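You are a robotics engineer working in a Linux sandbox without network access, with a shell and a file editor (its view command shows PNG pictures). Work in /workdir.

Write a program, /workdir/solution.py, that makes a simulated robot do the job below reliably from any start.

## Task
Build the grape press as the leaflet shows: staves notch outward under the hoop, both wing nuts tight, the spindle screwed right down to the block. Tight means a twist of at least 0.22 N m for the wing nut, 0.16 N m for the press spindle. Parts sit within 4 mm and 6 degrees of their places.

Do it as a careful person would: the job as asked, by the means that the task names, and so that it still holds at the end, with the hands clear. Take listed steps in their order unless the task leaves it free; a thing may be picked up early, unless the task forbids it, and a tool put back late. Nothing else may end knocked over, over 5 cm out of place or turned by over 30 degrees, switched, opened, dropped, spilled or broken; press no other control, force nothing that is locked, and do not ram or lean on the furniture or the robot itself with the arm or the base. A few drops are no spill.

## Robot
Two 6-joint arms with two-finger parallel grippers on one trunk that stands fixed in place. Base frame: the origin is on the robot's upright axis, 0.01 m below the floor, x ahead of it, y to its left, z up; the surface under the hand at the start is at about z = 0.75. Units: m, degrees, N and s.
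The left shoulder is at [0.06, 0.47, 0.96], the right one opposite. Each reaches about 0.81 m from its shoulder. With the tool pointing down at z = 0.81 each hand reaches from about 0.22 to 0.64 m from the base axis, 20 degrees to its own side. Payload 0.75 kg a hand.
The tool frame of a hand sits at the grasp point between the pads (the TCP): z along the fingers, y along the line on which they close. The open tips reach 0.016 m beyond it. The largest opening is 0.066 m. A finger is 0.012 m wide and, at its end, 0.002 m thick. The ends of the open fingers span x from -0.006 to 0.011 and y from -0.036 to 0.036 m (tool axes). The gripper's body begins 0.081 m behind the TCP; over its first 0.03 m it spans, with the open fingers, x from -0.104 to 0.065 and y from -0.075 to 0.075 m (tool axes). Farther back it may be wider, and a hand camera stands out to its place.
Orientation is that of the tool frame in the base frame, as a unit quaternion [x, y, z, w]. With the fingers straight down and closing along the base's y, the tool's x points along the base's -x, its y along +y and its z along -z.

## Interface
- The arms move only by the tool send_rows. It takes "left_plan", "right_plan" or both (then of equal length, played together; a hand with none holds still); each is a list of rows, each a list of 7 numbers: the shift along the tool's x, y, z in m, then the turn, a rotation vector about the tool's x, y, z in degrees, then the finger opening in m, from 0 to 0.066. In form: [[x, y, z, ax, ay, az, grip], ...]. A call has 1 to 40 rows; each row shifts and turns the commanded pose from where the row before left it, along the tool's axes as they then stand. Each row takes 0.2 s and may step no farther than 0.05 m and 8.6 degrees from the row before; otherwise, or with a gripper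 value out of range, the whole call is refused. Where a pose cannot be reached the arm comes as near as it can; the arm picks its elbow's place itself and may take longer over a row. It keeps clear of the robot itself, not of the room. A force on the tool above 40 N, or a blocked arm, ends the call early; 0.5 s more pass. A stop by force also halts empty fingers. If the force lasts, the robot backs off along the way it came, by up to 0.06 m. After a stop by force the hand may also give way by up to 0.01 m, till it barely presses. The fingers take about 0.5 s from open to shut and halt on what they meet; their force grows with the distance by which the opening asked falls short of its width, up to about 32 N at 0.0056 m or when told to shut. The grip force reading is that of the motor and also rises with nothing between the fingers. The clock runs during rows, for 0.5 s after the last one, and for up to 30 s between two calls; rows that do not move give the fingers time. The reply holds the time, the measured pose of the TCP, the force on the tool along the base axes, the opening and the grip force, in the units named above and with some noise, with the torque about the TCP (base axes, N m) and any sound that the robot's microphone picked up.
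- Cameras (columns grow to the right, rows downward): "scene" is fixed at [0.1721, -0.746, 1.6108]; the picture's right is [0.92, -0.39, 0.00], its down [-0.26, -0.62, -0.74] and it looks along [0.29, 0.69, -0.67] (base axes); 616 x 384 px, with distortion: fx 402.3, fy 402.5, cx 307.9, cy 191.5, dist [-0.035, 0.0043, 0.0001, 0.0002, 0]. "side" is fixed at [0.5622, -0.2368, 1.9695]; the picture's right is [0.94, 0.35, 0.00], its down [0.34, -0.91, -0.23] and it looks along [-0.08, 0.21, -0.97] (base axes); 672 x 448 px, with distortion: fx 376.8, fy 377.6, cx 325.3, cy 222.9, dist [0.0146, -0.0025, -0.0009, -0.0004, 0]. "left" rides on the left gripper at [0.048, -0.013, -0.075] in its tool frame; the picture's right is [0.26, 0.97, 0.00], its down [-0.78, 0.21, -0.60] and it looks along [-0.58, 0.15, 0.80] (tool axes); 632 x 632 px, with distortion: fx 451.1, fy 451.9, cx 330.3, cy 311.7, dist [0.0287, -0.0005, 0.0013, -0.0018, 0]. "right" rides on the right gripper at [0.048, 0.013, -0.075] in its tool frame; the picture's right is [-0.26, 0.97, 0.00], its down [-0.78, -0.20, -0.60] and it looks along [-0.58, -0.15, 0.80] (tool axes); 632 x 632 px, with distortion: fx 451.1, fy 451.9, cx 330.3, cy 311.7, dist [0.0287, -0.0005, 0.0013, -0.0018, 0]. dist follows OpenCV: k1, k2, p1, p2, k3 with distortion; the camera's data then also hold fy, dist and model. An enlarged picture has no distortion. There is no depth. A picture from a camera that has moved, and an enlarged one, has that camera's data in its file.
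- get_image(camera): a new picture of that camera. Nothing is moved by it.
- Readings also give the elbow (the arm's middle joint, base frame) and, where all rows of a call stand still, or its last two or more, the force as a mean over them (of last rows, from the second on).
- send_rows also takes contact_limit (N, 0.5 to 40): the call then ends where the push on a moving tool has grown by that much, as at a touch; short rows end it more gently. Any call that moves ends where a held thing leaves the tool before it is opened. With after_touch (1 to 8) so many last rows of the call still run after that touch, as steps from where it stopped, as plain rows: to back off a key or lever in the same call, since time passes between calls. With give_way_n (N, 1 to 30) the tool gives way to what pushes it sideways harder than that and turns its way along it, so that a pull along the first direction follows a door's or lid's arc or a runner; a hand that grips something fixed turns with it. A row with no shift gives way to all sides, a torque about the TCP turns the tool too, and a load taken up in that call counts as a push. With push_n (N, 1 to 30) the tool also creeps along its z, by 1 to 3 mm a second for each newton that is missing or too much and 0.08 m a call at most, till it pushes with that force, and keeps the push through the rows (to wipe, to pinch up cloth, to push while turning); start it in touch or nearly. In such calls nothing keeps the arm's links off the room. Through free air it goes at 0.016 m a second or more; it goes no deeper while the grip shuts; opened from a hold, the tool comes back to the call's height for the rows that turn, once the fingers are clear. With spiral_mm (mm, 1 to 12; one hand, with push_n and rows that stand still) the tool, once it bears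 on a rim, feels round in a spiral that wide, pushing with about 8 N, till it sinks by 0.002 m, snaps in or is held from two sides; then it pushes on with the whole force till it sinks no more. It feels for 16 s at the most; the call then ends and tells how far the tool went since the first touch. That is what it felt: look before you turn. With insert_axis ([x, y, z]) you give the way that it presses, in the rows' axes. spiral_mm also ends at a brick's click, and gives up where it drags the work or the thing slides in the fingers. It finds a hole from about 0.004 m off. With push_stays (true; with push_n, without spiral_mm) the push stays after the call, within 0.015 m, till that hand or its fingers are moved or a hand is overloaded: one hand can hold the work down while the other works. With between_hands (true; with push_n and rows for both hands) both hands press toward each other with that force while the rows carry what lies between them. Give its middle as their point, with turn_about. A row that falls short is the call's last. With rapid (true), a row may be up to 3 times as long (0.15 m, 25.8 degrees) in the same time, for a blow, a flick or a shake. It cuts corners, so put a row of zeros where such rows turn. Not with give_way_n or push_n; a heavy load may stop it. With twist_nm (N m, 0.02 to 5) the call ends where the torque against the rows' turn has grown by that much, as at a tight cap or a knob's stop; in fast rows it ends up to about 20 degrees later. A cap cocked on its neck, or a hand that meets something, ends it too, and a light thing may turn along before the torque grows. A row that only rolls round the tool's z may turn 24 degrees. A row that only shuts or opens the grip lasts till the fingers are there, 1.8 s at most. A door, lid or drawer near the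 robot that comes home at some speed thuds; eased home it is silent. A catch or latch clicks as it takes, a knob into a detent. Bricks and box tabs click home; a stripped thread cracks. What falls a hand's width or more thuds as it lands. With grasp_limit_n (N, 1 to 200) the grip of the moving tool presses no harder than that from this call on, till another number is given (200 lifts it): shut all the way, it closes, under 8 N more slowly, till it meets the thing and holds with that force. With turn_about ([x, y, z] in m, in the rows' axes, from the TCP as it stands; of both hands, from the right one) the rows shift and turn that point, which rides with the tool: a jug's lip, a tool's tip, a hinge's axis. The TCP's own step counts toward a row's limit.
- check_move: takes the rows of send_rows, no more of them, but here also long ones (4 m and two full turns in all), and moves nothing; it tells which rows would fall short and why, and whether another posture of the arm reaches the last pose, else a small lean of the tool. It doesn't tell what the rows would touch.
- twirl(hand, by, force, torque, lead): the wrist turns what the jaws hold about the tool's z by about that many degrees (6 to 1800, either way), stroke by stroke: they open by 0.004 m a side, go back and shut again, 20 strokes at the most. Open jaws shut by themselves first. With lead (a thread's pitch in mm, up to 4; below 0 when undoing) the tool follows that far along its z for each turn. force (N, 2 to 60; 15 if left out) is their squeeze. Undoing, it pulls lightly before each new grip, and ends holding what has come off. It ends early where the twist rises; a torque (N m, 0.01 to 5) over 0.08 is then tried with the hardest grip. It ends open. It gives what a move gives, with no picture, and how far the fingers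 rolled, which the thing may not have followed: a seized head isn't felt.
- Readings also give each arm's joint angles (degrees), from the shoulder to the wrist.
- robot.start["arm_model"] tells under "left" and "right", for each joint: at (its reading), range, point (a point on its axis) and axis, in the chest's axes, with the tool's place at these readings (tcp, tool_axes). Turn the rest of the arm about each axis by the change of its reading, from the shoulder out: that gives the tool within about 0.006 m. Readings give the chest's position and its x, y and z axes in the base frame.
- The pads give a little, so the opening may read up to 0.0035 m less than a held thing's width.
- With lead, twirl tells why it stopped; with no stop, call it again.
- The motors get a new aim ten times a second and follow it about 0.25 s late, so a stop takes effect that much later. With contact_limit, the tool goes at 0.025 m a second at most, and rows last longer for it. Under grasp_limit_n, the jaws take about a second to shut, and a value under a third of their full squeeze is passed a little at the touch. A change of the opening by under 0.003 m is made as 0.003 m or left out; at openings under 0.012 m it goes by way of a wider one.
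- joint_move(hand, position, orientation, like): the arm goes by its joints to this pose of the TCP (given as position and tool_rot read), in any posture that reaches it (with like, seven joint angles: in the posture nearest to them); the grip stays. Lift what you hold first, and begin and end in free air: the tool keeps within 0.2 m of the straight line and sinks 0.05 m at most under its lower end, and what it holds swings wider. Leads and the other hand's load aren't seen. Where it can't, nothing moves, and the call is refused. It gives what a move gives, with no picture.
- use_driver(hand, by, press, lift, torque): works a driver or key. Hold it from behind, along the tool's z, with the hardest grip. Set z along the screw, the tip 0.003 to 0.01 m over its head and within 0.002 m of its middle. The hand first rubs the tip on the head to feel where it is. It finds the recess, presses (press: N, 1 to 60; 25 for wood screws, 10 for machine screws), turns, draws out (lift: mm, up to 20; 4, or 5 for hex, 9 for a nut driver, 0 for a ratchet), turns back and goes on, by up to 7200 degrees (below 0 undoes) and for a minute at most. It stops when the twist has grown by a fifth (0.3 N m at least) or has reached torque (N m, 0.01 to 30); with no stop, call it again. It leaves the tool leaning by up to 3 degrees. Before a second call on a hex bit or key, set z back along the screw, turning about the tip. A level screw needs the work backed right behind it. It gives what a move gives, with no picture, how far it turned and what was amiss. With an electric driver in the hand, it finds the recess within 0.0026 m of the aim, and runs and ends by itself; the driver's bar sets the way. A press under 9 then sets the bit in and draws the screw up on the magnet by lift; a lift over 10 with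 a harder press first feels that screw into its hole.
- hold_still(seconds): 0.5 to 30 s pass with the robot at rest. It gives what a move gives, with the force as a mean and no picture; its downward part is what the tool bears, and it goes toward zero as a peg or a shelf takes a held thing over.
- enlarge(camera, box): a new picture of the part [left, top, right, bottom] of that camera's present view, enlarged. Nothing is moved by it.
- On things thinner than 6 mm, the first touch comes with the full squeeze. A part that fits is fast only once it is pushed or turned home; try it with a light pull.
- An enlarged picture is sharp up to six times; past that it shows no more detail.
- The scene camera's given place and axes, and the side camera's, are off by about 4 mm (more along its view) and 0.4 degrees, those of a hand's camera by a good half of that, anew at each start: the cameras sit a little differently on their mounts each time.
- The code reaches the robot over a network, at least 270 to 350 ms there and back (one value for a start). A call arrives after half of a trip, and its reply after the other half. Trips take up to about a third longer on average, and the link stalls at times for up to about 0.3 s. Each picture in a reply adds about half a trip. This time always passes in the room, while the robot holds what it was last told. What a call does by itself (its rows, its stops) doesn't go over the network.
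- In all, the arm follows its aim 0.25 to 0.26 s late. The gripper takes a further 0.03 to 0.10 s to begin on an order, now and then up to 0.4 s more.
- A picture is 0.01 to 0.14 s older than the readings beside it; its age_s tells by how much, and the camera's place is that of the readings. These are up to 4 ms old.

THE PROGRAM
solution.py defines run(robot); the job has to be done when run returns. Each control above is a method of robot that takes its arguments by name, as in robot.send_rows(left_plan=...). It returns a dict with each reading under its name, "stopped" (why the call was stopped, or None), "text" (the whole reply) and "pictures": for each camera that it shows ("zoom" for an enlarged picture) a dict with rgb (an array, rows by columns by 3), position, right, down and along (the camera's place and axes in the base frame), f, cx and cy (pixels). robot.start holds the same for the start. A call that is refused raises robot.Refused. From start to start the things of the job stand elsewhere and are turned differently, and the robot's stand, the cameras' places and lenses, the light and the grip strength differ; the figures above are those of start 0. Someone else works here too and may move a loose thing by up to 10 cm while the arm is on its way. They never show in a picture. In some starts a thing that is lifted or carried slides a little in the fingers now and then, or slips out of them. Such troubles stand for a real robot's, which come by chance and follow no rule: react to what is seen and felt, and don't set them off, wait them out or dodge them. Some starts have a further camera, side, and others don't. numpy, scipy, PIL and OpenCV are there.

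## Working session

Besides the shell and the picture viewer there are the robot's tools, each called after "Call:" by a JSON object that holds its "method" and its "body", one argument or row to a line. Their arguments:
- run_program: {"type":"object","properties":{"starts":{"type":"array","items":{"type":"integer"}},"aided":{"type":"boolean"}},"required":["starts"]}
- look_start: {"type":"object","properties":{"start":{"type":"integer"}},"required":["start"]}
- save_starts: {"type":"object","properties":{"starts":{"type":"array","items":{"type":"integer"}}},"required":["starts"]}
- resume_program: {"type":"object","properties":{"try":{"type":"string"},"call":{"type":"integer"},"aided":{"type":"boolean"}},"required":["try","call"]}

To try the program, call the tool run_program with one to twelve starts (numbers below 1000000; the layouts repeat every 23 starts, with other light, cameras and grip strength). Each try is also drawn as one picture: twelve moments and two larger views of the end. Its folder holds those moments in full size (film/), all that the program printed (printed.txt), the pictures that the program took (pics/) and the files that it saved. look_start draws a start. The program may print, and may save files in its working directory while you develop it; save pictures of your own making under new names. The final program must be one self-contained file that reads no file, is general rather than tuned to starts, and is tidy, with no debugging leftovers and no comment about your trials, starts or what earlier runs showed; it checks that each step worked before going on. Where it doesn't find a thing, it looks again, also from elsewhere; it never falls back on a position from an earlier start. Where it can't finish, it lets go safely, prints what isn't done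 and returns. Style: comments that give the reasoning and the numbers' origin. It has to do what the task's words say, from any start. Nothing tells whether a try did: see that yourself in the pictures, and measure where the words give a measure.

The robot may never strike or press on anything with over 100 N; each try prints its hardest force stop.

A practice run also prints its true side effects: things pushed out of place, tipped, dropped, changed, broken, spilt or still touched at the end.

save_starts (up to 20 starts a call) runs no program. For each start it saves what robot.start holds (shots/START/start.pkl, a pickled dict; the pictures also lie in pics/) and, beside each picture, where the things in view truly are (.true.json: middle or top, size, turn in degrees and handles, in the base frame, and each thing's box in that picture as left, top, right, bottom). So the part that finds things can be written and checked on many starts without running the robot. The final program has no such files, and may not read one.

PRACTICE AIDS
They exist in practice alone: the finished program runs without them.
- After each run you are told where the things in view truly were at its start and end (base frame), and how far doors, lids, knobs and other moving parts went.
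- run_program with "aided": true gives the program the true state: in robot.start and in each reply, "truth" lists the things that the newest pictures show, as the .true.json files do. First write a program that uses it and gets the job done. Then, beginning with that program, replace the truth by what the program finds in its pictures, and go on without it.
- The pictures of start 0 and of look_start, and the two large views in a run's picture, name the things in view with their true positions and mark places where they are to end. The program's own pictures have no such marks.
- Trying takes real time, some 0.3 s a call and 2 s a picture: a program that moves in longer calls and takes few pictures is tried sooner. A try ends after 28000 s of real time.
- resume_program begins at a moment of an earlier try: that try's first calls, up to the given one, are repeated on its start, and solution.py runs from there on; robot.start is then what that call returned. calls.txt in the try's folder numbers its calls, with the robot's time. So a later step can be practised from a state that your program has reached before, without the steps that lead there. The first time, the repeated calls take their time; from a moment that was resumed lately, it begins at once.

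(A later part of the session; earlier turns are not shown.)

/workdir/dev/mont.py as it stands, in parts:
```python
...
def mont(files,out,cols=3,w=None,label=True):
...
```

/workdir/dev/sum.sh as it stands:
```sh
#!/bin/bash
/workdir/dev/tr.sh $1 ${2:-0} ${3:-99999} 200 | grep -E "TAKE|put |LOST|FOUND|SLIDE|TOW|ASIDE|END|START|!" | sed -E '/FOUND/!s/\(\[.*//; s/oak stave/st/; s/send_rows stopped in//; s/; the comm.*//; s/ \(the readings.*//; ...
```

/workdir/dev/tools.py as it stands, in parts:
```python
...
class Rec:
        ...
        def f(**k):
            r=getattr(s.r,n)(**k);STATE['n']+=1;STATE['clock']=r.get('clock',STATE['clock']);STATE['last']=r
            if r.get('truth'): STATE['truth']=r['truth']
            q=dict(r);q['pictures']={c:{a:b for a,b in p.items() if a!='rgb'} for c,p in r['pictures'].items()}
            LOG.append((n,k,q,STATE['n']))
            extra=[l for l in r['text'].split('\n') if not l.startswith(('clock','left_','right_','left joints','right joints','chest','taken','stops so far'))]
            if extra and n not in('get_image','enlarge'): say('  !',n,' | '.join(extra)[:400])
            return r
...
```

Call:
{"method": "run_program", "body": {
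  "starts": [3,2,25,26,34,38,41],
  "aided": true
}}

```text
start 3: the program ran to its end; ended at 2860 s after 1232 calls; force stops 1, the hardest at 40 N; side effects: none; picture: runs/038_start3/film.png
truly, at the start (base frame, m): oak stave middle [0.429, 0.333, 0.782], turned -146.0 degrees; oak stave middle [0.299, 0.231, 0.782], turned -106.0 degrees; oak stave middle [0.4, 0.253, 0.782], turned 96.0 degrees; oak stave middle [0.456, 0.116, 0.782], turned 176.0 degrees; oak stave middle [0.573, 0.385, 0.782], turned -111.0 degrees; oak stave middle [0.555, 0.239, 0.782], turned 176.0 degrees; oak stave middle [0.551, 0.174, 0.782], turned 176.0 degrees; oak stave middle [0.546, 0.109, 0.782], turned 176.0 degrees; iron hoop middle [0.716, 0.203, 0.741], turned -13.0 degrees; pressing plate middle [0.624, -0.19, 0.755], turned 66.0 degrees; pressing block middle [0.598, -0.305, 0.777], turned 92.0 degrees; press beam middle [0.689, -0.507, 0.745], turned -106.0 degrees; wing nut middle [0.359, -0.27, 0.746], turned -50.0 degrees; wing nut middle [0.282, -0.554, 0.746], turned -12.0 degrees; press spindle middle [0.552, -0.46, 0.752], turned 86.0 degrees
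truly, at the end (base frame, m): oak stave middle [0.45, -0.057, 0.818], turned 130.0 degrees; oak stave middle [0.522, -0.141, 0.818], turned -50.0 degrees; oak stave middle [0.541, -0.104, 0.818], turned -4.0 degrees; oak stave middle [0.527, -0.063, 0.818], turned 41.0 degrees; oak stave middle [0.482, -0.155, 0.818], turned -94.0 degrees; oak stave middle [0.445, -0.136, 0.818], turned -139.0 degrees; oak stave middle [0.431, -0.096, 0.818], turned 176.0 degrees; oak stave middle [0.49, -0.045, 0.818], turned 86.0 degrees; iron hoop middle [0.486, -0.099, 0.859], turned -95.0 degrees; pressing plate middle [0.489, -0.099, 0.809], turned 15.0 degrees; pressing block middle [0.49, -0.099, 0.843], turned 111.0 degrees; press beam middle [0.486, -0.1, 0.91], turned -94.0 degrees; wing nut middle [0.478, -0.204, 0.927], turned -70.0 degrees; wing nut middle [0.493, 0.005, 0.927], turned 54.0 degrees; press spindle middle [0.486, -0.1, 0.927], turned 146.0 degrees
The press is built.

start 2: the program ran to its end; ended at 1066 s after 606 calls; force stops 0; side effects: none; picture: runs/038_start2/film.png
truly, at the start (base frame, m): oak stave middle [0.515, 0.287, 0.782], turned -28.0 degrees; oak stave middle [0.347, 0.28, 0.782], turned -132.0 degrees; oak stave middle [0.386, 0.158, 0.782], turned -136.0 degrees; oak stave middle [0.378, 0.058, 0.782], turned 10.0 degrees; oak stave middle [0.508, 0.395, 0.782], turned 32.0 degrees; oak stave middle [0.627, 0.202, 0.782], turned 173.0 degrees; oak stave middle [0.619, 0.138, 0.782], turned 173.0 degrees; oak stave middle [0.612, 0.073, 0.782], turned 173.0 degrees; iron hoop middle [0.75, 0.184, 0.741], turned -9.0 degrees; pressing plate middle [0.534, -0.617, 0.755], turned -76.0 degrees; pressing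 block middle [0.685, -0.336, 0.777], turned 119.0 degrees; press beam middle [0.766, -0.444, 0.745], turned -173.0 degrees; wing nut middle [0.446, -0.361, 0.746], turned -158.0 degrees; wing nut middle [0.405, -0.468, 0.746], turned -60.0 degrees; press spindle middle [0.522, -0.45, 0.751], turned -178.0 degrees
truly, at the end (base frame, m): oak stave middle [0.499, -0.167, 0.818], turned -142.0 degrees; oak stave middle [0.585, -0.098, 0.818], turned 39.0 degrees; oak stave middle [0.487, -0.126, 0.818], turned 174.0 degrees; oak stave middle [0.536, -0.187, 0.818], turned -97.0 degrees; oak stave middle [0.704, -0.149, 0.741], turned -55.0 degrees; oak stave middle [0.597, -0.139, 0.818], turned -7.0 degrees; oak stave middle [0.576, -0.176, 0.818], turned -53.0 degrees; oak stave middle [0.508, -0.089, 0.818], turned 128.0 degrees; iron hoop middle [0.75, 0.184, 0.741], turned -9.0 degrees; pressing plate middle [0.541, -0.132, 0.809], turned -6.0 degrees; pressing block middle [0.685, -0.336, 0.777], turned 119.0 degrees; press beam middle [0.766, -0.444, 0.745], turned -173.0 degrees; wing nut middle [0.446, -0.361, 0.746], turned -158.0 degrees; wing nut middle [0.405, -0.468, 0.746], turned -60.0 degrees; press spindle middle [0.522, -0.45, 0.751], turned -178.0 degrees
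lost oak stave 342
Stopped: no hand can bring the oak stave to its place. Not done: the staves, the hoop, the block, the beam, the wing nuts, the spindle.

start 25: the program ran to its end; ended at 3088 s after 1473 calls; force stops 3, the hardest at 40 N; side effects: none; picture: runs/038_start25/film.png
truly, at the start (base frame, m): oak stave middle [0.489, 0.491, 0.792], turned -28.0 degrees; oak stave middle [0.321, 0.484, 0.792], turned -132.0 degrees; oak stave middle [0.36, 0.362, 0.792], turned -136.0 degrees; oak stave middle [0.352, 0.263, 0.792], turned 10.0 degrees; oak stave middle [0.482, 0.599, 0.792], turned 32.0 degrees; oak stave middle [0.601, 0.407, 0.792], turned 173.0 degrees; oak stave middle [0.593, 0.342, 0.792], turned 173.0 degrees; oak stave middle [0.585, 0.278, 0.792], turned 173.0 degrees; iron hoop middle [0.724, 0.388, 0.751], turned -9.0 degrees; pressing plate middle [0.508, -0.413, 0.765], turned -76.0 degrees; pressing block middle [0.659, -0.131, 0.787], turned 119.0 degrees; press beam middle [0.74, -0.239, 0.755], turned -173.0 degrees; wing nut middle [0.42, -0.157, 0.756], turned -158.0 degrees; wing nut middle [0.379, -0.263, 0.756], turned -60.0 degrees; press spindle middle [0.496, -0.246, 0.761], turned -178.0 degrees
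truly, at the end (base frame, m): oak stave middle [0.57, 0.065, 0.828], turned -7.0 degrees; oak stave middle [0.509, 0.017, 0.828], turned -95.0 degrees; oak stave middle [0.55, 0.029, 0.828], turned -52.0 degrees; oak stave middle [0.483, 0.114, 0.828], turned 128.0 degrees; oak stave middle [0.522, 0.126, 0.828], turned 83.0 degrees; oak stave middle [0.559, 0.106, 0.828], turned 39.0 degrees; oak stave middle [0.462, 0.078, 0.828], turned 174.0 degrees; oak stave middle [0.473, 0.038, 0.828], turned -142.0 degrees; iron hoop middle [0.517, 0.072, 0.869], turned 84.0 degrees; pressing plate middle [0.516, 0.072, 0.819], turned -161.0 degrees; pressing block middle [0.516, 0.072, 0.853], turned 59.0 degrees; press beam middle [0.515, 0.072, 0.92], turned -97.0 degrees; wing nut middle [0.503, -0.032, 0.937], turned -107.0 degrees; wing nut middle [0.528, 0.176, 0.937], turned 159.0 degrees; press spindle middle [0.515, 0.072, 0.937], turned -109.0 degrees
lost oak stave 147
lost iron hoop 595
lost pressing block 659
lost press beam 773
lost press beam 834
The press is built.

start 26: the program ran to its end; ended at 2246 s after 1094 calls; force stops 74, the hardest at 40 N; side effects: none; picture: runs/038_start26/film.png
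truly, at the start (base frame, m): oak stave middle [0.414, 0.134, 0.792], turned -146.0 degrees; oak stave middle [0.284, 0.032, 0.792], turned -106.0 degrees; oak stave middle [0.386, 0.054, 0.792], turned 96.0 degrees; oak stave middle [0.442, -0.084, 0.792], turned 176.0 degrees; oak stave middle [0.559, 0.186, 0.792], turned -111.0 degrees; oak stave middle [0.541, 0.039, 0.792], turned 176.0 degrees; oak stave middle [0.536, -0.025, 0.792], turned 176.0 degrees; oak stave middle [0.532, -0.09, 0.792], turned 176.0 degrees; iron hoop middle [0.702, 0.004, 0.751], turned -13.0 degrees; pressing plate middle [0.61, -0.389, 0.765], turned 66.0 degrees; pressing block middle [0.584, -0.504, 0.787], turned 92.0 degrees; press beam middle [0.675, -0.707, 0.755], turned -106.0 degrees; wing nut middle [0.345, -0.469, 0.756], turned -50.0 degrees; wing nut middle [0.268, -0.754, 0.756], turned -12.0 degrees; press spindle middle [0.538, -0.66, 0.762], turned 86.0 degrees; copper coil middle [0.492, 0.752, 0.805], turned -94.0 degrees
truly, at the end (base frame, m): oak stave middle [0.436, -0.258, 0.828], turned 131.0 degrees; oak stave middle [0.513, -0.263, 0.828], turned 40.0 degrees; oak stave middle [0.468, -0.354, 0.828], turned -94.0 degrees; oak stave middle [0.526, -0.303, 0.828], turned -4.0 degrees; oak stave middle [0.476, -0.244, 0.828], turned 86.0 degrees; oak stave middle [0.417, -0.295, 0.828], turned 176.0 degrees; oak stave middle [0.43, -0.335, 0.828], turned -139.0 degrees; oak stave middle [0.508, -0.34, 0.828], turned -49.0 degrees; iron hoop middle [0.702, 0.004, 0.751], turned -13.0 degrees; pressing plate middle [0.473, -0.299, 0.819], turned 48.0 degrees; pressing block middle [0.584, -0.504, 0.787], turned 92.0 degrees; press beam middle [0.675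, -0.707, 0.755], turned -106.0 degrees; wing nut middle [0.345, -0.469, 0.756], turned -50.0 degrees; wing nut middle [0.268, -0.754, 0.756], turned -12.0 degrees; press spindle middle [0.538, -0.66, 0.762], turned 86.0 degrees
lost iron hoop 541
lost iron hoop 591
lost iron hoop 639
lost iron hoop 688
lost iron hoop 736
lost iron hoop 784
lost iron hoop 833
lost iron hoop 881
lost iron hoop 930
lost iron hoop 980
lost iron hoop 1029
lost iron hoop 1077
Stopped: the iron hoop does not go into its place. Not done: the hoop, the block, the beam, the wing nuts, the spindle.

start 34: the program ran to its end; ended at 3103 s after 1746 calls; force stops 23, the hardest at 42 N; side effects: none; picture: runs/038_start34/film.png
truly, at the start (base frame, m): oak stave middle [0.37, 0.316, 0.788], turned -103.0 degrees; oak stave middle [0.459, 0.293, 0.788], turned 122.0 degrees; oak stave middle [0.373, 0.132, 0.788], turned -55.0 degrees; oak stave middle [0.545, 0.125, 0.788], turned 19.0 degrees; oak stave middle [0.585, 0.376, 0.788], turned -177.0 degrees; oak stave middle [0.589, 0.311, 0.788], turned -177.0 degrees; oak stave middle [0.593, 0.247, 0.788], turned -177.0 degrees; oak stave middle [0.612, 0.118, 0.788], turned -118.0 degrees; iron hoop middle [0.721, 0.313, 0.748], turned -8.0 degrees; pressing plate middle [0.411, -0.178, 0.761], turned -59.0 degrees; pressing block middle [0.635, -0.223, 0.783], turned -50.0 degrees; press beam middle [0.74, -0.252, 0.752], turned -83.0 degrees; wing nut middle [0.433, -0.38, 0.752], turned 152.0 degrees; wing nut middle [0.462, -0.45, 0.752], turned -63.0 degrees; press spindle middle [0.676, -0.371, 0.757], turned -56.0 degrees; copper coil middle [0.449, 1.012, 0.802], turned -87.0 degrees
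truly, at the end (base frame, m): oak stave middle [0.605, -0.07, 0.824], turned -42.0 degrees; oak stave middle [0.7, -0.015, 0.748], turned -164.0 degrees; oak stave middle [0.567, -0.088, 0.824], turned -87.0 degrees; oak stave middle [0.6, 0.008, 0.824], turned 48.0 degrees; oak stave middle [0.527, -0.075, 0.824], turned -131.0 degrees; oak stave middle [0.523, 0.004, 0.824], turned 137.0 degrees; oak stave middle [0.56, 0.022, 0.824], turned 93.0 degrees; oak stave middle [0.509, -0.036, 0.824], turned -177.0 degrees; iron hoop middle [0.721, 0.313, 0.748], turned -8.0 degrees; pressing plate middle [0.565, -0.031, 0.815], turned 6.0 degrees; pressing block middle [0.635, -0.223, 0.783], turned -50.0 degrees; press beam middle [0.74, -0.252, 0.752], turned -83.0 degrees; wing nut middle [0.433, -0.38, 0.752], turned 152.0 degrees; wing nut middle [0.462, -0.45, 0.752], turned -63.0 degrees; press spindle middle [0.676, -0.371, 0.757], turned -56.0 degrees
lost pressing plate 106
lost oak stave 314
lost oak stave 673
lost oak stave 974
lost oak stave 1153
lost oak stave 1201
lost oak stave 1306
lost oak stave 1728
Stopped: no hand can bring the oak stave to its place. Not done: the staves, the hoop, the block, the beam, the wing nuts, the spindle.

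start 38: the program ran to its end; ended at 2148 s after 993 calls; force stops 0; side effects: bpress hoop is still touched; picture: runs/038_start38/film.png
truly, at the start (base frame, m): oak stave middle [0.367, 0.232, 0.786], turned 96.0 degrees; oak stave middle [0.522, 0.309, 0.786], turned 178.0 degrees; oak stave middle [0.37, 0.18, 0.786], turned -179.0 degrees; oak stave middle [0.303, 0.064, 0.786], turned -111.0 degrees; oak stave middle [0.596, 0.407, 0.786], turned 88.0 degrees; oak stave middle [0.612, 0.306, 0.786], turned 178.0 degrees; oak stave middle [0.61, 0.241, 0.786], turned 178.0 degrees; oak stave middle [0.548, 0.112, 0.786], turned 58.0 degrees; iron hoop middle [0.721, 0.295, 0.746], turned 17.0 degrees; pressing plate middle [0.512, -0.232, 0.759], turned 17.0 degrees; pressing block middle [0.619, -0.293, 0.781], turned 162.0 degrees; press beam middle [0.764, -0.451, 0.75], turned 81.0 degrees; wing nut middle [0.349, -0.427, 0.75], turned -152.0 degrees; wing nut middle [0.596, -0.455, 0.75], turned -118.0 degrees; press spindle middle [0.544, -0.362, 0.756], turned -87.0 degrees; copper coil middle [0.532, 1.016, 0.8], turned -92.0 degrees
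truly, at the end (base frame, m): oak stave middle [0.559, 0.02, 0.822], turned 88.0 degrees; oak stave middle [0.597, 0.003, 0.822], turned 43.0 degrees; oak stave middle [0.518, -0.073, 0.822], turned -136.0 degrees; oak stave middle [0.595, -0.075, 0.822], turned -47.0 degrees; oak stave middle [0.52, 0.005, 0.822], turned 133.0 degrees; oak stave middle [0.503, -0.034, 0.822], turned 178.0 degrees; oak stave middle [0.556, -0.09, 0.822], turned -92.0 degrees; oak stave middle [0.612, -0.037, 0.822], turned -1.0 degrees; iron hoop middle [0.721, 0.296, 0.79], turned 11.0 degrees; pressing plate middle [0.557, -0.034, 0.813], turned -41.0 degrees; pressing block middle [0.619, -0.293, 0.781], turned 162.0 degrees; press beam middle [0.764, -0.451, 0.75], turned 81.0 degrees; wing nut middle [0.349, -0.427, 0.75], turned -152.0 degrees; wing nut middle [0.596, -0.455, 0.75], turned -118.0 degrees; press spindle middle [0.544, -0.362, 0.756], turned -87.0 degrees; leaflet middle [0.837, -0.053, 0.871], turned -94.0 degrees
lost oak stave 150
lost oak stave 258
lost oak stave 572
lost oak stave 627
lost oak stave 651
lost oak stave 674
lost oak stave 697
lost oak stave 720
lost oak stave 768
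lost oak stave 846
lost oak stave 888
Stopped: no hand can carry the iron hoop from where it is. Not done: the hoop, the block, the beam, the wing nuts, the spindle.
The hands are not clear: no hand can carry the iron hoop from where it is.

start 41: the program ran to its end; ended at 1385 s after 815 calls; force stops 0; side effects: none; picture: runs/038_start41/film.png
truly, at the start (base frame, m): oak stave middle [0.38, 0.432, 0.793], turned 82.0 degrees; oak stave middle [0.419, 0.32, 0.793], turned 104.0 degrees; oak stave middle [0.467, 0.23, 0.793], turned -174.0 degrees; oak stave middle [0.507, 0.124, 0.793], turned -54.0 degrees; oak stave middle [0.496, 0.469, 0.793], turned -46.0 degrees; oak stave middle [0.55, 0.304, 0.793], turned -174.0 degrees; oak stave middle [0.556, 0.239, 0.793], turned -174.0 degrees; oak stave middle [0.562, 0.174, 0.793], turned -174.0 degrees; iron hoop middle [0.703, 0.204, 0.752], turned -31.0 degrees; pressing plate middle [0.343, -0.348, 0.766], turned -67.0 degrees; pressing block middle [0.529, -0.259, 0.788], turned -95.0 degrees; press beam middle [0.566, -0.524, 0.756], turned -71.0 degrees; wing nut middle [0.429, -0.294, 0.757], turned 111.0 degrees; wing nut middle [0.481, -0.46, 0.757], turned 112.0 degrees; press spindle middle [0.673, -0.307, 0.763], turned 123.0 degrees
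truly, at the end (base frame, m): oak stave middle [0.573, 0.001, 0.829], turned 52.0 degrees; oak stave middle [0.533, 0.013, 0.829], turned 96.0 degrees; oak stave middle [0.504, -0.084, 0.829], turned -130.0 degrees; oak stave middle [0.544, -0.096, 0.829], turned -85.0 degrees; oak stave middle [0.593, -0.036, 0.829], turned 5.0 degrees; oak stave middle [0.485, -0.046, 0.829], turned -174.0 degrees; oak stave middle [0.497, -0.007, 0.829], turned 141.0 degrees; oak stave middle [0.581, -0.076, 0.829], turned -40.0 degrees; iron hoop middle [0.541, -0.042, 0.87], turned 94.0 degrees; pressing plate middle [0.541, -0.044, 0.82], turned 175.0 degrees; pressing block middle [0.612, -0.312, 0.768], turned 122.0 degrees; press beam middle [0.566, -0.524, 0.756], turned -71.0 degrees; wing nut middle [0.429, -0.294, 0.757], turned 111.0 degrees; wing nut middle [0.481, -0.46, 0.757], turned 112.0 degrees; press spindle middle [0.301, -0.017, 0.763], turned -78.0 degrees
lost iron hoop 709
lost pressing block 771
Stopped: no hand can bring the pressing block to its place. Not done: the block, the beam, the wing nuts, the spindle.
```

```bash
cd /workdir; cat dev/td.sh dev/tr.sh; dev/sum.sh 038_start2; dev/sum.sh 038_start41 690
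```

```text
#!/bin/bash
/workdir/dev/tr.sh $1 $2 $3 ${4:-130} | awk '/check_hold/{if(h && k!=$1)print h; h=$0;k=$1;next} {if(h)print h;h="";print} END{if(h)print h}'
#!/bin/bash
# trace of a run from call $2 to $3, compact
awk -v a=${2:-0} -v b=${3:-99999} '{n=substr($1,2)+0; if($1!~/^\[/ || (n>=a && n<=b)) print}' /workdir/runs/$1/trace.txt | sed -E 's/ sd \[[^]]*\]//; s/ [0-9]+s\]/]/; s/ +/ /g; s/\[ /[/g; s/ \]/]/g' | cut -c1-${4:-170}

[106] pressing plate right 24 swivel 0 [-0. 0. 28.] tilt 30 cost 0.1 final True at [49.6 -483. 0.4 0.1 4.4]  >12
[137] st right 8.0 swivel 0 [-3. -6. 88.5] tilt 30 cost 0.3 final True at [-185.8 169.9 -0.7 0. 16.8]  >16
[171] st right 34.2 swivel 0 [-4.3 0. 89.] tilt 53 cost 2.4 final True at [-189.8 268.8 -0.3 0.6 -129.8]  >20
[212] st left 13.6 swivel 0 [-0.4 0. 73.] tilt 30 cost 8.4 final False at [-75.7 412.7 -0.3 0.2 -20.9]  >13
[244] st right 8.0 swivel 0 [-3. 6. 88.5] tilt 30 cost 0.3 final True at [-180.3 100.1 -0.9 0.2 7.]  >24
[292] st left 13.6 swivel 0 [-0.4 -9. 73.] tilt 30 cost 8.4 final False at [-96.6 519.6 -0.5 0.1 38.6]  >9
[320] st right 34.2 swivel 0 [-4.3 0. 89.] tilt 30 cost 0.3 final True at [-179.8 98.6 -0.1 0.2 6.9] 
[342] !  row 4 (right hand): the held thing left the tool
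[342] LOST st [38.8 40.5 56.5 0.2 44.9] ['put', 'bring', 'settle', 'travel', 'follow', 'send']
[356] FOUND st [127.3 -28.6 7.2 89.9 161.1] ([0.70, -0.14, 0.74], -55.0, 90, [0.73, 0.74])
[362] st left 34.2 swivel 0 [-1.5 0. 74.] tilt 30 cost 8.4 final False at [-241. 386.7 0.5 0.3 -124.2]  >12
[393] st right 34.2 swivel 0 [-4.3 0. 89.] tilt 30 cost 0.3 final True at [-179.4 100.2 0.6 0.1 6.4]  >20
[433] st left 34.2 swivel 0 [-4.3 0. 89.] tilt 30 cost 9.1 final False at [43.2 341.6 1. 0.1 -179.]  >7
[457] st right 8.0 swivel 0 [-3. -6. 88.5] tilt 37 cost 0.9 final True at [-269.9 88.2 -0.5 0.1 36.1]  >23
[501] st left 34.2 swivel 0 [-4.3 0. 89.] tilt 38 cost 8.6 final False at [42.8 276.8 0.8 0.1 -179.8]  >12
[529] st right 8.0 swivel 0 [-3. 6. 88.5] tilt 23 cost 0.3 final True at [-268.9 88.1 0.1 0.5 35.7]  >17
[567] st left 34.2 swivel 0 [-1.5 0. 74.] tilt 45 cost 8.4 final True at [43.2 212.6 0.7 0. 179.9]  >22
[606] END real 1112 cpu 198
 >11
[706] iron hoop right 7.8 swivel 0 [73. 0. 7.] tilt 23 cost 0.3 final True at [-220.3 -69.4 1. 0.2 -5.4] 
[709] LOST iron hoop [-220.3 -69.4 1. 0.2 -5.4] ['fetch', 'take', 'check_place']
[723] FOUND iron hoop [-267. -93.9 0.2 0.5 -5.4] ([0.28, -0.16, 0.75], -90.0, 0, [0.74, 0.75])
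[727] iron hoop right 7.8 swivel 0 [73. 0. 7.] tilt 30 cost 0.2 final True at [-266.4 -94.3 0.5 0.3 -5.5]  >18
[763] pressing block right 45.6 swivel 0 [0. 0. 68.] tilt 38 cost 0.2 final True at [-30.2 -215.8 0.6 0.2 -2.2] 
[771] !  row 5 (right hand): the held thing left the tool
[771] LOST pressing block [-29.7 -216. 46.9 0.6 -1.3] ['fetch', 'take', 'travel', 'follow', 'send']
[785] FOUND pressing block [10.3 -295.8 22.1 90.1 -63.7] ([0.61, -0.31, 0.76], 122.0, 90, [0.74, 0.79])
[785] ASIDE press spindle
[789] press spindle right 14.0 swivel 0 [-8.5 14.7 77.] tilt 27 cost 2.5 final True at [90. -239.2 5.3 74.5 27.9]  >11
[815] END real 1625 cpu 264
```

```bash
cd /workdir; dev/sum.sh 038_start34 | cut -c1-150; dev/sum.sh 038_start38 | cut -c1-150
```

```text
[106] LOST pressing plate [-160.6 -136.9 -0.4 0.2 -3.4] ['fetch', 'inspect']
[120] FOUND pressing plate [-174.3 -62.4 -0.2 0.2 -0.7] ([0.39, -0.10, 0.76], -56.0, 0, [0.74, 0.78])
[124] pressing plate right 24 swivel 0 [-0. 0. 28.] tilt 37 cost 0.3 final True at [-175.2 -61.9 -0.1 0.2 0.3]  >13
[157] st left 34.2 swivel 0 [-4.3 0. 89.] tilt 53 cost 14.7 final True at [-174.4 360.2 0.1 0.3 -106.4]  >22
[201] st right 8.0 swivel 0 [-3. -6. 88.5] tilt 45 cost 3.8 final True at [-181.5 175.2 -0.4 0.1 -57.6]  >17
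[240] st left 8.0 swivel 0 [-3. -6. 88.5] tilt 30 cost 11.6 final False at [-10.7 159.8 -0.9 0. 15.8]  >8
[266] st right 34.2 swivel 0 [-4.3 0. 89.] tilt 45 cost 3.5 final True at [-272.9 44. 0.4 0.3 101.1]  >18
[306] st left 13.6 swivel 0 [-0.4 9. 73.] tilt 52 cost 15.7 final True at [-85.8 331. 0.3 0.3 117.6] 
[314] !  row 5 (left hand): the held thing left the tool
[314] LOST st [-87.3 331.4 43.1 0.1 118.3] ['fetch', 'take', 'travel', 'follow', 'send']
[328] FOUND st [-118.3 311.4 17.3 90.1 114.9] ([0.38, 0.24, 0.75], 118.0, 90, [0.74, 0.77])
[332] st left 13.6 swivel 0 [-0.4 -9. 73.] tilt 45 cost 15.8 final True at [45.1 408.3 -0.8 0.4 179.7]  F F
[408] put False 68
[418] st right 34.2 swivel 0 [-4.3 0. 89.] tilt 30 cost 15.1 final True at [-270. 43.8 -0.1 0.3 147.3]  >72
[512] st left 34.2 swivel 0 [-1.5 -0. 74.] tilt 68 cost 17.1 final True at [41.4 278. -1.6 0.1 -179.8]  >19
[550] st left 34.2 swivel 0 [-4.3 0. 89.] tilt 30 cost 19.8 final True at [46.2 344.2 -0.1 0.4 -179.]  >30
[599] st left 13.6 swivel 0 [-0.4 9. 73.] tilt 15 cost 35.8 final False at [-190. 276.7 16.5 89.9 115.1]  >56
[667] ! send_rows heard: thud
[673] LOST st [-195. -138.4 -1. 0. -3.3] ['fetch', 'inspect']
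[687] FOUND st [-89.3 -148.8 7.5 90.2 58.8] ([0.43, -0.18, 0.74], 88.0, 90, [0.73, 0.75])
[693] st left 8.0 swivel 0 [-3. -6. 88.5] tilt 38 cost 32.2 final True at [57.4 147.8 -0.6 0.2 -121.1]  >18
[732] st right 34.2 swivel 0 [-4.3 0. 89.] tilt 30 cost 33.1 final True at [-88.7 -149. 6.7 90.3 61.7]  >9
[757] st right 34.2 swivel 0 [-1.5 0. 74.] tilt 30 cost 53.8 final False at [-251.9 1.1 9.1 90.1 174.]  F F F F F F F F F F F F F F F F
[960] put False 194
[970] st right 34.2 swivel 0 [-4.3 0. 89.] tilt 30 cost 32.6 final True at [-207.1 -90.9 8.4 90.3 29.8] 
[974] LOST st [-206.9 -92.2 7.4 90.1 14.] ['fetch', 'take', 'check_place']
[1040] FOUND st [-206.8 -90.9 6.5 89.9 -13.6] ([0.37, -0.18, 0.74], 12.0, 90, [0.73, 0.75])
[1046] st right 34.2 swivel 0 [-4.3 0. 89.] tilt 30 cost 32.6 final True at [-190.8 -187.1 7.4 90.2 -12.3]  >14
[1075] st right 34.2 swivel 0 [-4.3 0. 89.] tilt 30 cost 32.6 final True at [-293. 87.2 6.8 90.1 37.7]  >7
[1097] st right 34.2 swivel 0 [-4.3 0. 89.] tilt 30 cost 32.6 final True at [-294. 90.2 6.7 90.1 44.2]  >7
[1120] st right 34.2 swivel 0 [-4.3 0. 89.] tilt 30 cost 32.6 final True at [-295.3 87.2 6.9 90. 28.3]  >10
[1146] st right 34.2 swivel 0 [-1.5 -0. 45.] tilt 15 cost 51.7 final False at [-251.5 3.1 8.5 90.1 86.9] 
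[1153] !  row 5 (right hand): the held thing left the tool
[1153] LOST st [-250.5 7.2 56.4 89.5 -122.1] ['fetch', 'take', 'travel', 'follow', 'send']
[1167] FOUND st [-292.7 96.6 6.5 89.9 -134.3] ([0.29, 0.00, 0.74], 29.0, 90, [0.73, 0.75])
[1173] st right 34.2 swivel 0 [-1.5 -0. 45.] tilt 15 cost 51.4 final False at [-249.9 8.9 8.8 90.2 92.4]  >12
[1195] ! send_rows heard: thud
[1201] LOST st [-194.4 -138.4 -1. 0. 116.7] ['fetch', 'inspect']
[1215] FOUND st [-188.8 -150.3 7.7 90. 30.2] ([0.40, -0.23, 0.74], -152.0, 90, [0.73, 0.75])
[1219] st right 34.2 swivel 0 [-4.3 -0. 89.] tilt 15 cost 45.8 final False at [-146.4 -237.1 7.1 90. 29.1]  >8
[1244] st right 34.2 swivel 0 [-4.3 0. 89.] tilt 45 cost 34.4 final True at [-192.8 -141.9 0.5 0.1 -61.6]  >10
[1269] st right 34.2 swivel 0 [-4.3 0. 89.] tilt 45 cost 34.4 final True at [-274.7 45.6 0.3 0.3 101.4]  >9
[1298] st right 34.2 swivel 0 [-4.3 0. 89.] tilt 45 cost 34.4 final True at [-273.2 46.1 0.6 0.3 101.4] 
[1306] !  row 5 (right hand): the held thing left the tool
[1306] LOST st [-273.6 42.6 43.6 0.1 101.4] ['fetch', 'take', 'travel', 'follow', 'send']
[1320] FOUND st [-272.9 38. -1.3 0.2 102.2] ([0.28, -0.01, 0.78], 105.0, 0, [0.74, 0.83])
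[1324] st right 34.2 swivel 0 [-4.3 0. 89.] tilt 45 cost 34.4 final True at [-272.8 37.4 0.6 0.3 101.7]  F F F F F
[1603] put False 270
[1603] ASIDE st >8
[1618] st right 34.2 swivel 0 [-4.3 0. 89.] tilt 45 cost 34.7 final True at [-276.3 45.2 0.2 0.3 90.9]  >9
[1642] st right 34.2 swivel 0 [-4.3 0. 89.] tilt 45 cost 34.4 final True at [-274. 47.5 0.5 0.3 101.2]  >13
[1673] st right 34.2 swivel 0 [-4.3 0. 89.] tilt 45 cost 34.4 final True at [-273.3 47. 0.5 0.3 101.3]  >10
[1698] st right 34.2 swivel 0 [-4.3 0. 89.] tilt 45 cost 34.4 final True at [-274.3 47.6 0.5 0.3 101.2] 
[1728] !  row 7 (right hand): the held thing left the tool
[1728] LOST st [49.7 -6. 80.6 2. 0.2] ['put', 'bring', 'settle', 'travel', 'follow', 'send']
[1744] FOUND st [47.7 2.3 26.5 3.9 -6.5] ([0.6, 0.00, 0.82], 48.0, 0, [0.77, 0.87])
[1746] END real 3561 cpu 614

[106] pressing plate right 24 swivel 0 [0. 0. 28.] tilt 45 cost 0.5 final True at [-39.9 -197.5 0.8 0.2 -2.1]  >16
[142] st left 34.2 swivel 0 [-1.5 0. 74.] tilt 60 cost 13.3 final True at [-257.5 92.1 0.1 0. -109.1] 
[150] !  row 5 (left hand): the held thing left the tool
[150] LOST st [-256.2 90.7 44. 0.4 -110.3] ['fetch', 'take', 'travel', 'follow', 'send']
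[164] FOUND st [-253.4 96.1 -0.6 0.1 -108.2] ([0.30, 0.06, 0.78], -110.0, 0, [0.73, 0.83])
[168] st left 34.2 swivel 0 [-1.5 0. 74.] tilt 60 cost 13.3 final True at [-253.3 97. 0.2 0.1 -108.]  >23
[210] st left 13.6 swivel 0 [-0.4 9. 73.] tilt 52 cost 12.6 final True at [-199.4 261.8 0. 0.1 98.]  >20
[248] st left 8.0 swivel 0 [-3. 6. 88.5] tilt 30 cost 17.4 final False at [-14.6 147.3 -0.1 0.2 59.9] 
[258] !  row 23 (left hand): the held thing left the tool
[258] LOST st [-265.3 17.9 26. 1.8 105.2] ['fetch', 'set_down', 'put', 'drive', 'travel', 'follow', 'send']
[272] FOUND st [-255.6 34.9 7.5 90.2 39.4] ([0.26, 0.02, 0.74], 63.0, 90, [0.73, 0.75])
[278] st left 13.6 swivel 0 [-0.4 -9. 73.] tilt 30 cost 17.4 final False at [-44.5 341.8 -0.3 0.2 179.4]  >11
[307] st right 34.2 swivel 0 [-4.3 0. 89.] tilt 45 cost 9.3 final True at [-181.8 23.1 0.3 0.4 2.7]  >24
[352] st left 13.6 swivel 0 [-0.4 -9. 73.] tilt 45 cost 18.2 final True at [-192.9 209.4 -0. 0.3 -177.5]  >18
[389] st left 34.2 swivel 0 [-4.3 0. 89.] tilt 30 cost 18.3 final False at [43.8 277.3 0.7 0. -179.1]  >8
[416] st right 8.0 swivel 0 [-3. 6. 88.5] tilt 37 cost 10.1 final True at [-270.2 -39.7 -0.1 0.1 60.5]  >17
[454] st left 34.2 swivel 0 [-1.5 0. 74.] tilt 37 cost 23.4 final True at [25.7 444.9 0.5 0.2 93.2]  >23
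[500] st left 34.2 swivel 0 [-1.5 0. 74.] tilt 60 cost 30.2 final True at [42.4 341.5 -0.7 0.2 -177.1]  >19
[542] st right 34.2 swivel 0 [-1.5 0. 74.] tilt 30 cost 38.5 final False at [-254.6 33.9 7.5 90.1 54.]  >15
[572] LOST st [-133.6 -229.6 7. 90. 106.6] ['fetch', 'inspect']
[586] FOUND st [-133.2 -231.5 6.3 90.1 2.] ([0.40, -0.21, 0.74], 15.0, 90, [0.73, 0.75])
[592] st right 34.2 swivel 0 [-4.3 0. 89.] tilt 38 cost 30.5 final True at [-133.4 -232.4 5.8 90.3 6.4]  >11
[620] st right 34.2 swivel 0 [-4.3 0. 89.] tilt 37 cost 30.4 final True at [-298.8 65.5 6.4 90. -147.3] 
[627] LOST st [-299. 66. 6.1 90. -153.1] ['fetch', 'take', 'check_place']
[641] FOUND st [-298.1 65.5 6.9 89.8 -117.] ([0.28, -0.00, 0.74], -149.0, 90, [0.73, 0.75])
[645] st right 34.2 swivel 0 [-4.3 0. 89.] tilt 37 cost 30.4 final True at [-298.5 65.2 6.6 89.9 -136.5] 
[651] LOST st [-298.9 66.2 6.5 89.9 -143.6] ['fetch', 'take', 'check_place']
[665] FOUND st [-298.1 65.4 6.9 89.8 -112.2] ([0.28, -0.00, 0.74], -149.0, 90, [0.73, 0.75])
[669] st right 34.2 swivel 0 [-4.3 0. 89.] tilt 37 cost 30.4 final True at [-298.6 65.2 6.5 89.9 -137.5] 
[674] LOST st [-298.9 66.2 6.3 89.9 -140.4] ['fetch', 'take', 'check_place']
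[688] FOUND st [-298.1 65.5 6.8 89.8 -115.1] ([0.28, -0.00, 0.74], -149.0, 90, [0.73, 0.75])
[692] st right 34.2 swivel 0 [-4.3 0. 89.] tilt 37 cost 30.4 final True at [-298.8 65.5 6.9 89.9 -137.3] 
[697] LOST st [-299. 66.1 6.4 90. -145.9] ['fetch', 'take', 'check_place']
[711] FOUND st [-298.2 65.4 7. 89.8 -117.3] ([0.28, -0.00, 0.74], -149.0, 90, [0.73, 0.75])
[715] st right 34.2 swivel 0 [-4.3 0. 89.] tilt 37 cost 30.4 final True at [-298.8 65.1 6.5 89.9 -136.8] 
[720] LOST st [-297.5 67. 7.2 89.9 -139.] ['fetch', 'take', 'check_place']
[734] FOUND st [-298.1 65.4 6.8 89.8 -113.4] ([0.28, -0.00, 0.74], -149.0, 90, [0.73, 0.75])
[738] st right 34.2 swivel 0 [-4.3 0. 89.] tilt 37 cost 30.4 final True at [-298.7 65.2 6.5 89.9 -134.8]  >9
[768] LOST st [-272.3 22. -1. 0. 106.6] ['fetch', 'inspect']
[782] FOUND st [-272.9 -2.1 7.1 90.1 -140.5] ([0.27, 0.01, 0.74], -171.0, 90, [0.73, 0.75])
[786] st right 34.2 swivel 0 [-1.5 0. 74.] tilt 30 cost 38.9 final False at [-273.2 -3.4 7.4 90.2 -144.2]  >9
[812] st right 34.2 swivel 0 [-4.3 0. 89.] tilt 37 cost 30.4 final True at [-130.8 -228.4 8.3 89.9 -172.1]  >14
[841] st right 34.2 swivel 0 [-4.3 0. 89.] tilt 38 cost 30.4 final True at [-283.9 59.8 7.6 90.1 28.2] 
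[846] LOST st [-284.1 60.1 7.5 90. 19.8] ['fetch', 'take', 'check_place']
[860] FOUND st [-283.7 61.2 6.8 89.8 -14.] ([0.28, -0.01, 0.74], 13.0, 90, [0.73, 0.75])
[864] st right 34.2 swivel 0 [-1.5 0. 74.] tilt 30 cost 38.6 final False at [-259. -33.1 7.7 90.1 2.4]  >8
[888] LOST st [-132.9 -228. 7. 90. 106.6] ['fetch', 'inspect']
[902] FOUND st [-160.6 -134.4 6.5 89.8 -7.] ([0.40, -0.21, 0.74], 15.0, 90, [0.73, 0.75])
[906] st right 34.2 swivel 0 [-4.3 0. 89.] tilt 37 cost 30.4 final True at [-161. -134.3 6. 89.9 8.5]  >14
[937] st right 34.2 swivel 0 [-4.3 0. 89.] tilt 52 cost 35.9 final True at [-272.7 21.1 -0.5 0.2 106.3]  >22
[982] iron hoop left 4.1 swivel 0 [59.9 7.9 7.] tilt 38 cost 9.0 final False at [153.8 334.2 0.5 0.5 108.3] 
[993] ASIDE iron hoop
[993] ASIDE iron hoop
[993] END real 2613 cpu 624
```

```bash
cd /workdir; dev/td.sh 038_start38 542 627 150 | grep -v "settle True"; cat dev/pv.py
```

```text
[542] inspected oak stave [-254.6 33.9 7.5 90.1 54.]
[542] TAKE oak stave right 34.2 swivel 0 [-1.5 0. 74.] tilt 30 cost 38.5 final False at [-254.6 33.9 7.5 90.1 54.] ([0.26, 0.029, 0.746], 63.0, 90, [0
[545] check_place sup 0.54 n 169 [-0.2 -0.4 0.8 0.1 -0.1 -0.1]
[547] check_place sup 0.47 n 210 [0. -0. -0.4 -0. -0.3 -0.]
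[548] grip 0 gap 34.0
[550] check_hold sup 0.62 n 205 [-11.5 -0.7 6.1 2. -1.1 -2.5]
[550] PUT oak stave [-132.6 -230.1 7. 90. 106.6] gap 34.0
[553] check_hold sup 0.57 n 192 [0.1 -0.1 -0.2 -2.1 -3.8 2.2]
[557] lower [-1.2 -0.9 0.7 0.1 -0.2 -0.2]
[558] check_hold sup 0.53 n 177 [10. 0. -3.7 -0.8 2. 0.6]
[558] misfit [10. 2.4 1.9 0.8]
[561] check_hold sup 0.58 n 177 [-1.2 -0. 1.3 1.3 0.2 -0.7]
[564] lower [0.2 0.8 0.2 -0.1 -0. 0.1]
[565] check_hold sup 0.56 n 176 [-0.8 -0.1 0.8 1. 1.6 -0.5]
[565] misfit [1.1 1.4 1.4 0.6]
[565] put True 15
[567] grip 49.3 gap 48.7
[572] LOST oak stave [-133.6 -229.6 7. 90. 106.6] ['fetch', 'inspect']
[586] searched True MB 823
[586] STOCK 14 cpu 377
[586] FOUND oak stave [-133.2 -231.5 6.3 90.1 2.] ([0.406, -0.216, 0.746], 15.0, 90, [0.737, 0.754])
[592] inspected oak stave [-133.4 -232.4 5.8 90.3 6.4]
[592] TAKE oak stave right 34.2 swivel 0 [-4.3 0. 89.] tilt 38 cost 30.5 final True at [-133.4 -232.4 5.8 90.3 6.4] ([0.406, -0.216, 0.746], 15.0, 90,
[595] check_place sup 0.37 n 191 [0.7 1.6 1.4 0.3 -0.1 -0.4]
[598] check_place sup 0.36 n 178 [-1.9 -0.1 0.2 0.3 -0.3 -2.3]
[600] grip 0 gap 33.8
[602] check_hold sup 0.41 n 161 [-2.9 -0.5 6.2 -3.3 -8.7 -0.6]
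[602] PUT oak stave [-297.3 63.4 7. 90. -58.4] gap 33.8
[606] check_hold sup 0.52 n 82 [-3.2 -1.6 12.5 0.7 22.3 0.2]
[612] lower [-0.6 0. -0.2 0.4 0.3 -0.3]
[613] check_hold sup 0.57 n 82 [-4.2 -1.2 13.4 0.3 24.2 -0.5]
[613] misfit [1.3 0.7 0.7 0.7]
[613] put True 11
[615] grip 49.3 gap 48.7
[620] inspected oak stave [-298.8 65.5 6.4 90. -147.3]
[620] TAKE oak stave right 34.2 swivel 0 [-4.3 0. 89.] tilt 37 cost 30.4 final True at [-298.8 65.5 6.4 90. -147.3] ([0.286, -0.003, 0.746], -149.0, 9
[623] check_place sup 0.39 n 188 [-0.2 0.5 -0.3 -0.1 0.2 -0.1]
[627] check_place sup 0.26 n 184 [0.1 -0. 0.7 -0.1 0.3 -0.]
[627] LOST oak stave [-299. 66. 6.1 90. -153.1] ['fetch', 'take', 'check_place']
"pv.py RUN call... : the raw pictures of these calls"
from off import *
L,P=load(sys.argv[1]);fs=[p['file'] for c in sys.argv[2:] for p in P if p['call']==int(c)];print([os.path.basename(f) for f in fs]);mont(fs,'/tmp/m.png',min(3,len(fs)),560)
```

```bash
cd /workdir; cat dev/mont.py; cat > dev/dm.py <<'E'
"dm.py RUN call... : the last overlay pictures of these calls"
import sys,glob
from mont import mont
fs=[]
for c in sys.argv[2:]:
    g=sorted(glob.glob(f'/workdir/runs/{sys.argv[1]}/d{int(c):04d}_*.jpg'));k=g[-1].split('/')[-1].split('_')[1];fs+=[f for f in g if f.split('/')[-1].split('_')[1]==k]
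print([f.split('/')[-1] for f in fs]);mont(fs,'/tmp/m.png',min(3,len(fs)),520)
E
rm -f /tmp/m.png; dev/py dm.py 038_start38 547 550 595 602 606 627
```

```text
import sys
from PIL import Image, ImageDraw
import os
def mont(files,out,cols=3,w=None,label=True):
    ims=[Image.open(f).convert('RGB') if isinstance(f,str) else Image.fromarray(f) for f in files]
    if w: ims=[im.resize((w,int(im.height*w/im.width)),Image.LANCZOS) for im in ims]
    W=max(i.width for i in ims);H=max(i.height for i in ims)
    M=Image.new('RGB',(W*min(cols,len(ims)),H*((len(ims)+cols-1)//cols)))
    for k,im in enumerate(ims):
        if label and isinstance(files[k],str): ImageDraw.Draw(im).text((3,3),os.path.basename(files[k]),fill=(0,255,255))
        M.paste(im,((k%cols)*W,(k//cols)*H))
    M.save(out)
if __name__=='__main__':
    mont(sys.argv[4:],sys.argv[1],int(sys.argv[2]),int(sys.argv[3]) or None)
['d0547_102_check_place0.jpg', 'd0550_104_check_hold0.jpg', 'd0595_114_check_place0.jpg', 'd0602_117_check_hold0.jpg', 'd0606_119_check_hold0.jpg', 'd0627_123_check_place0.jpg']
```

View /tmp/m.png

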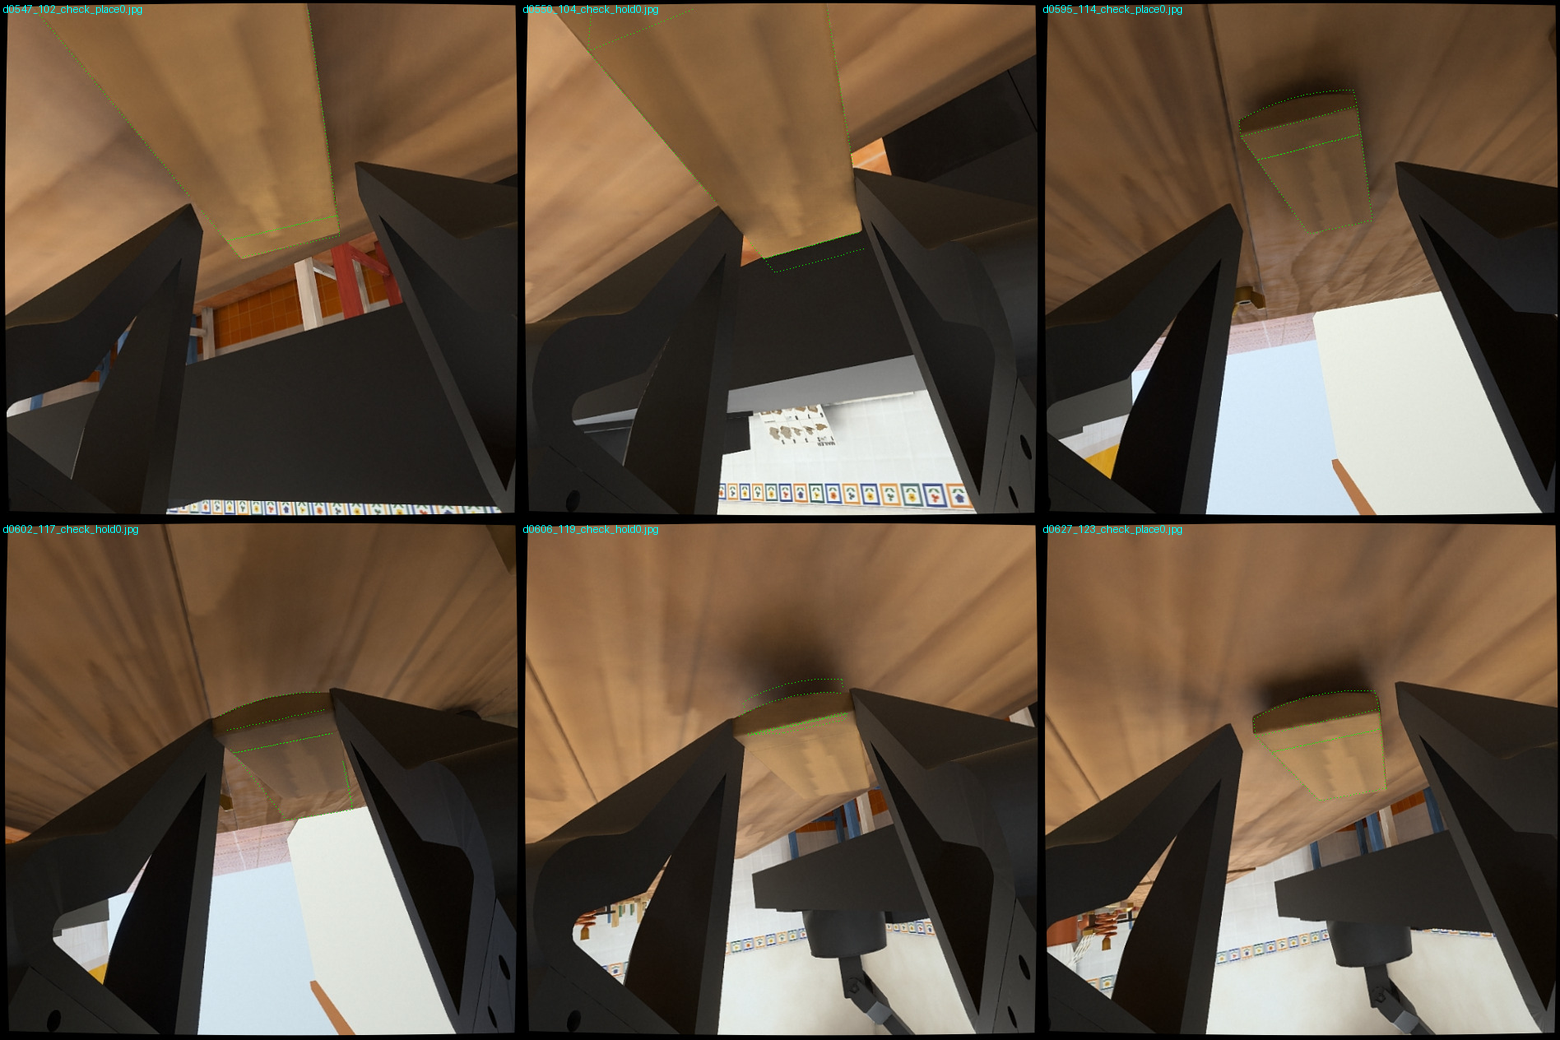

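```bash
cd /workdir; df -h . | tail -1; ls runs/038_start34 | grep -v "^d[0-9]" | tr '\n' ' '; dev/td.sh 038_start34 599 668 130 | cut -c1-110 | head -48
```

```text
/dev/vda        252G  7.4G   74G  10% /
calls.txt ck_100.pkl ck_151.pkl ck_194.pkl ck_234.pkl ck_300.pkl ck_506.pkl ck_546.pkl ck_595.pkl ck_726.pkl film film.png first.pkl log.pkl pics printed.txt solution.py trace.txt [599] inspected oak stave [-190. 276.7 16.5 89.9 115.1]
[599] TAKE oak stave left 13.6 swivel 0 [-0.4 9. 73.] tilt 15 cost 35.8 final False at [-190. 276.7 16.5 89.9 
[601] settle True 1 [-0.6 -0.1 0.3 0. 0.2 0.1] q [25.1 30.6 98.2 10.2 57.1 41.]
[602] check_place sup 0.71 n 257 [-1.5 0. -0.8 0.2 0.1 -0.]
[603] settle True 1 [1.2 0. 1. -0.2 -0. -0.1] q [25.1 33.9 98.6 10.7 53.4 39.8]
[604] check_place sup 0.66 n 297 [0.6 0.2 -0.2 0.1 0. -0.1]
[605] settle True 1 [-0.2 -0.2 0.6 0.6 -0.2 0.] q [25.6 33.9 98.6 9.8 53.4 40.9]
[606] grip 0 gap 12.3
[608] check_hold sup 0.76 n 199 [-1.9 1. 3.6 -3.9 0.2 -1.]
[608] PUT oak stave [-194.8 -139. -1. 0. -3.3] gap 12.3
[610] settle True 1 [-1.3 0.2 2.2 0.1 0.4 -0.1] q [55.1 61.2 63.1 105.8 36.8 -129.7]
[611] check_hold sup 0.71 n 202 [-0.9 -0.2 0.9 -0. -0.8 0.3]
[619] settle False 8 [0.7 -0.4 2.2 0.7 -0.2 -0.6] q [55. 61.2 62. 102. 35.9 -126.5]
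[627] settle False 8 [2.3 -3.7 14. -1. -0.8 0.] q [55.1 61.7 62.3 105.8 36.4 -130.4]
[628] lower [2.8 -4.1 15.7 -1.1 -0.7 0.1]
[629] lower [3.5 -4.3 15.4 -1.1 -0.6 0.1]
[630] lower [1.6 -2.7 8.4 -0.8 -0.5 -0.]
[631] check_hold sup 0.50 n 164 [-1.4 0.4 2.2 1.1 0.1 -0.2]
[631] misfit [8.1 9.5 3.4 0.1]
[639] settle False 8 [1. -0.6 3. -0.2 -0.8 0.3] q [55.3 60.8 63.4 101.9 34.2 -127.5]
[640] check_hold sup 0.38 n 208 [8.3 -0.2 -2.1 3.4 -10. 3.3]
[648] settle False 8 [0.6 -1.4 5.5 -0.3 -0.1 -0.3] q [55.9 60.7 64.8 107.7 33.4 -131.6]
[649] lower [0.1 -2.3 7.2 -0.4 -0. 0.2]
[650] lower [0.9 -2.5 6.8 -0.4 -0. 0.1]
[651] lower [-0. -2.5 6.8 -0.4 -0.1 0.1]
[652] check_hold sup 0.80 n 206 [6.6 -0.5 -3.6 4.3 1.6 0.7]
[652] misfit [5.3 1.1 1.3 4.3]
[660] settle True 8 [0.7 1.5 -1.9 -0.3 -0.1 0.1] q [57.5 59.7 68.1 119.8 30.9 -141.4]
[661] check_hold sup 0.78 n 206 [-0. -0.1 -0.3 0.3 0.5 -0.7]
[662] settle True 1 [-0.3 0.5 -0.8 -0.4 0.2 0.3] q [57.7 60.1 67.9 121.2 31. -142.9]
[663] lower [0.2 -1.3 1.1 -0.4 0.5 0.1]
[664] check_hold sup 0.79 n 200 [-0.1 0. -0.3 0.2 1.5 -0.2]
[664] misfit [0.6 1.1 1. 0.]
[664] put True 56
[666] grip 27.8 gap 28.3
[667] ! send_rows heard: thud
```

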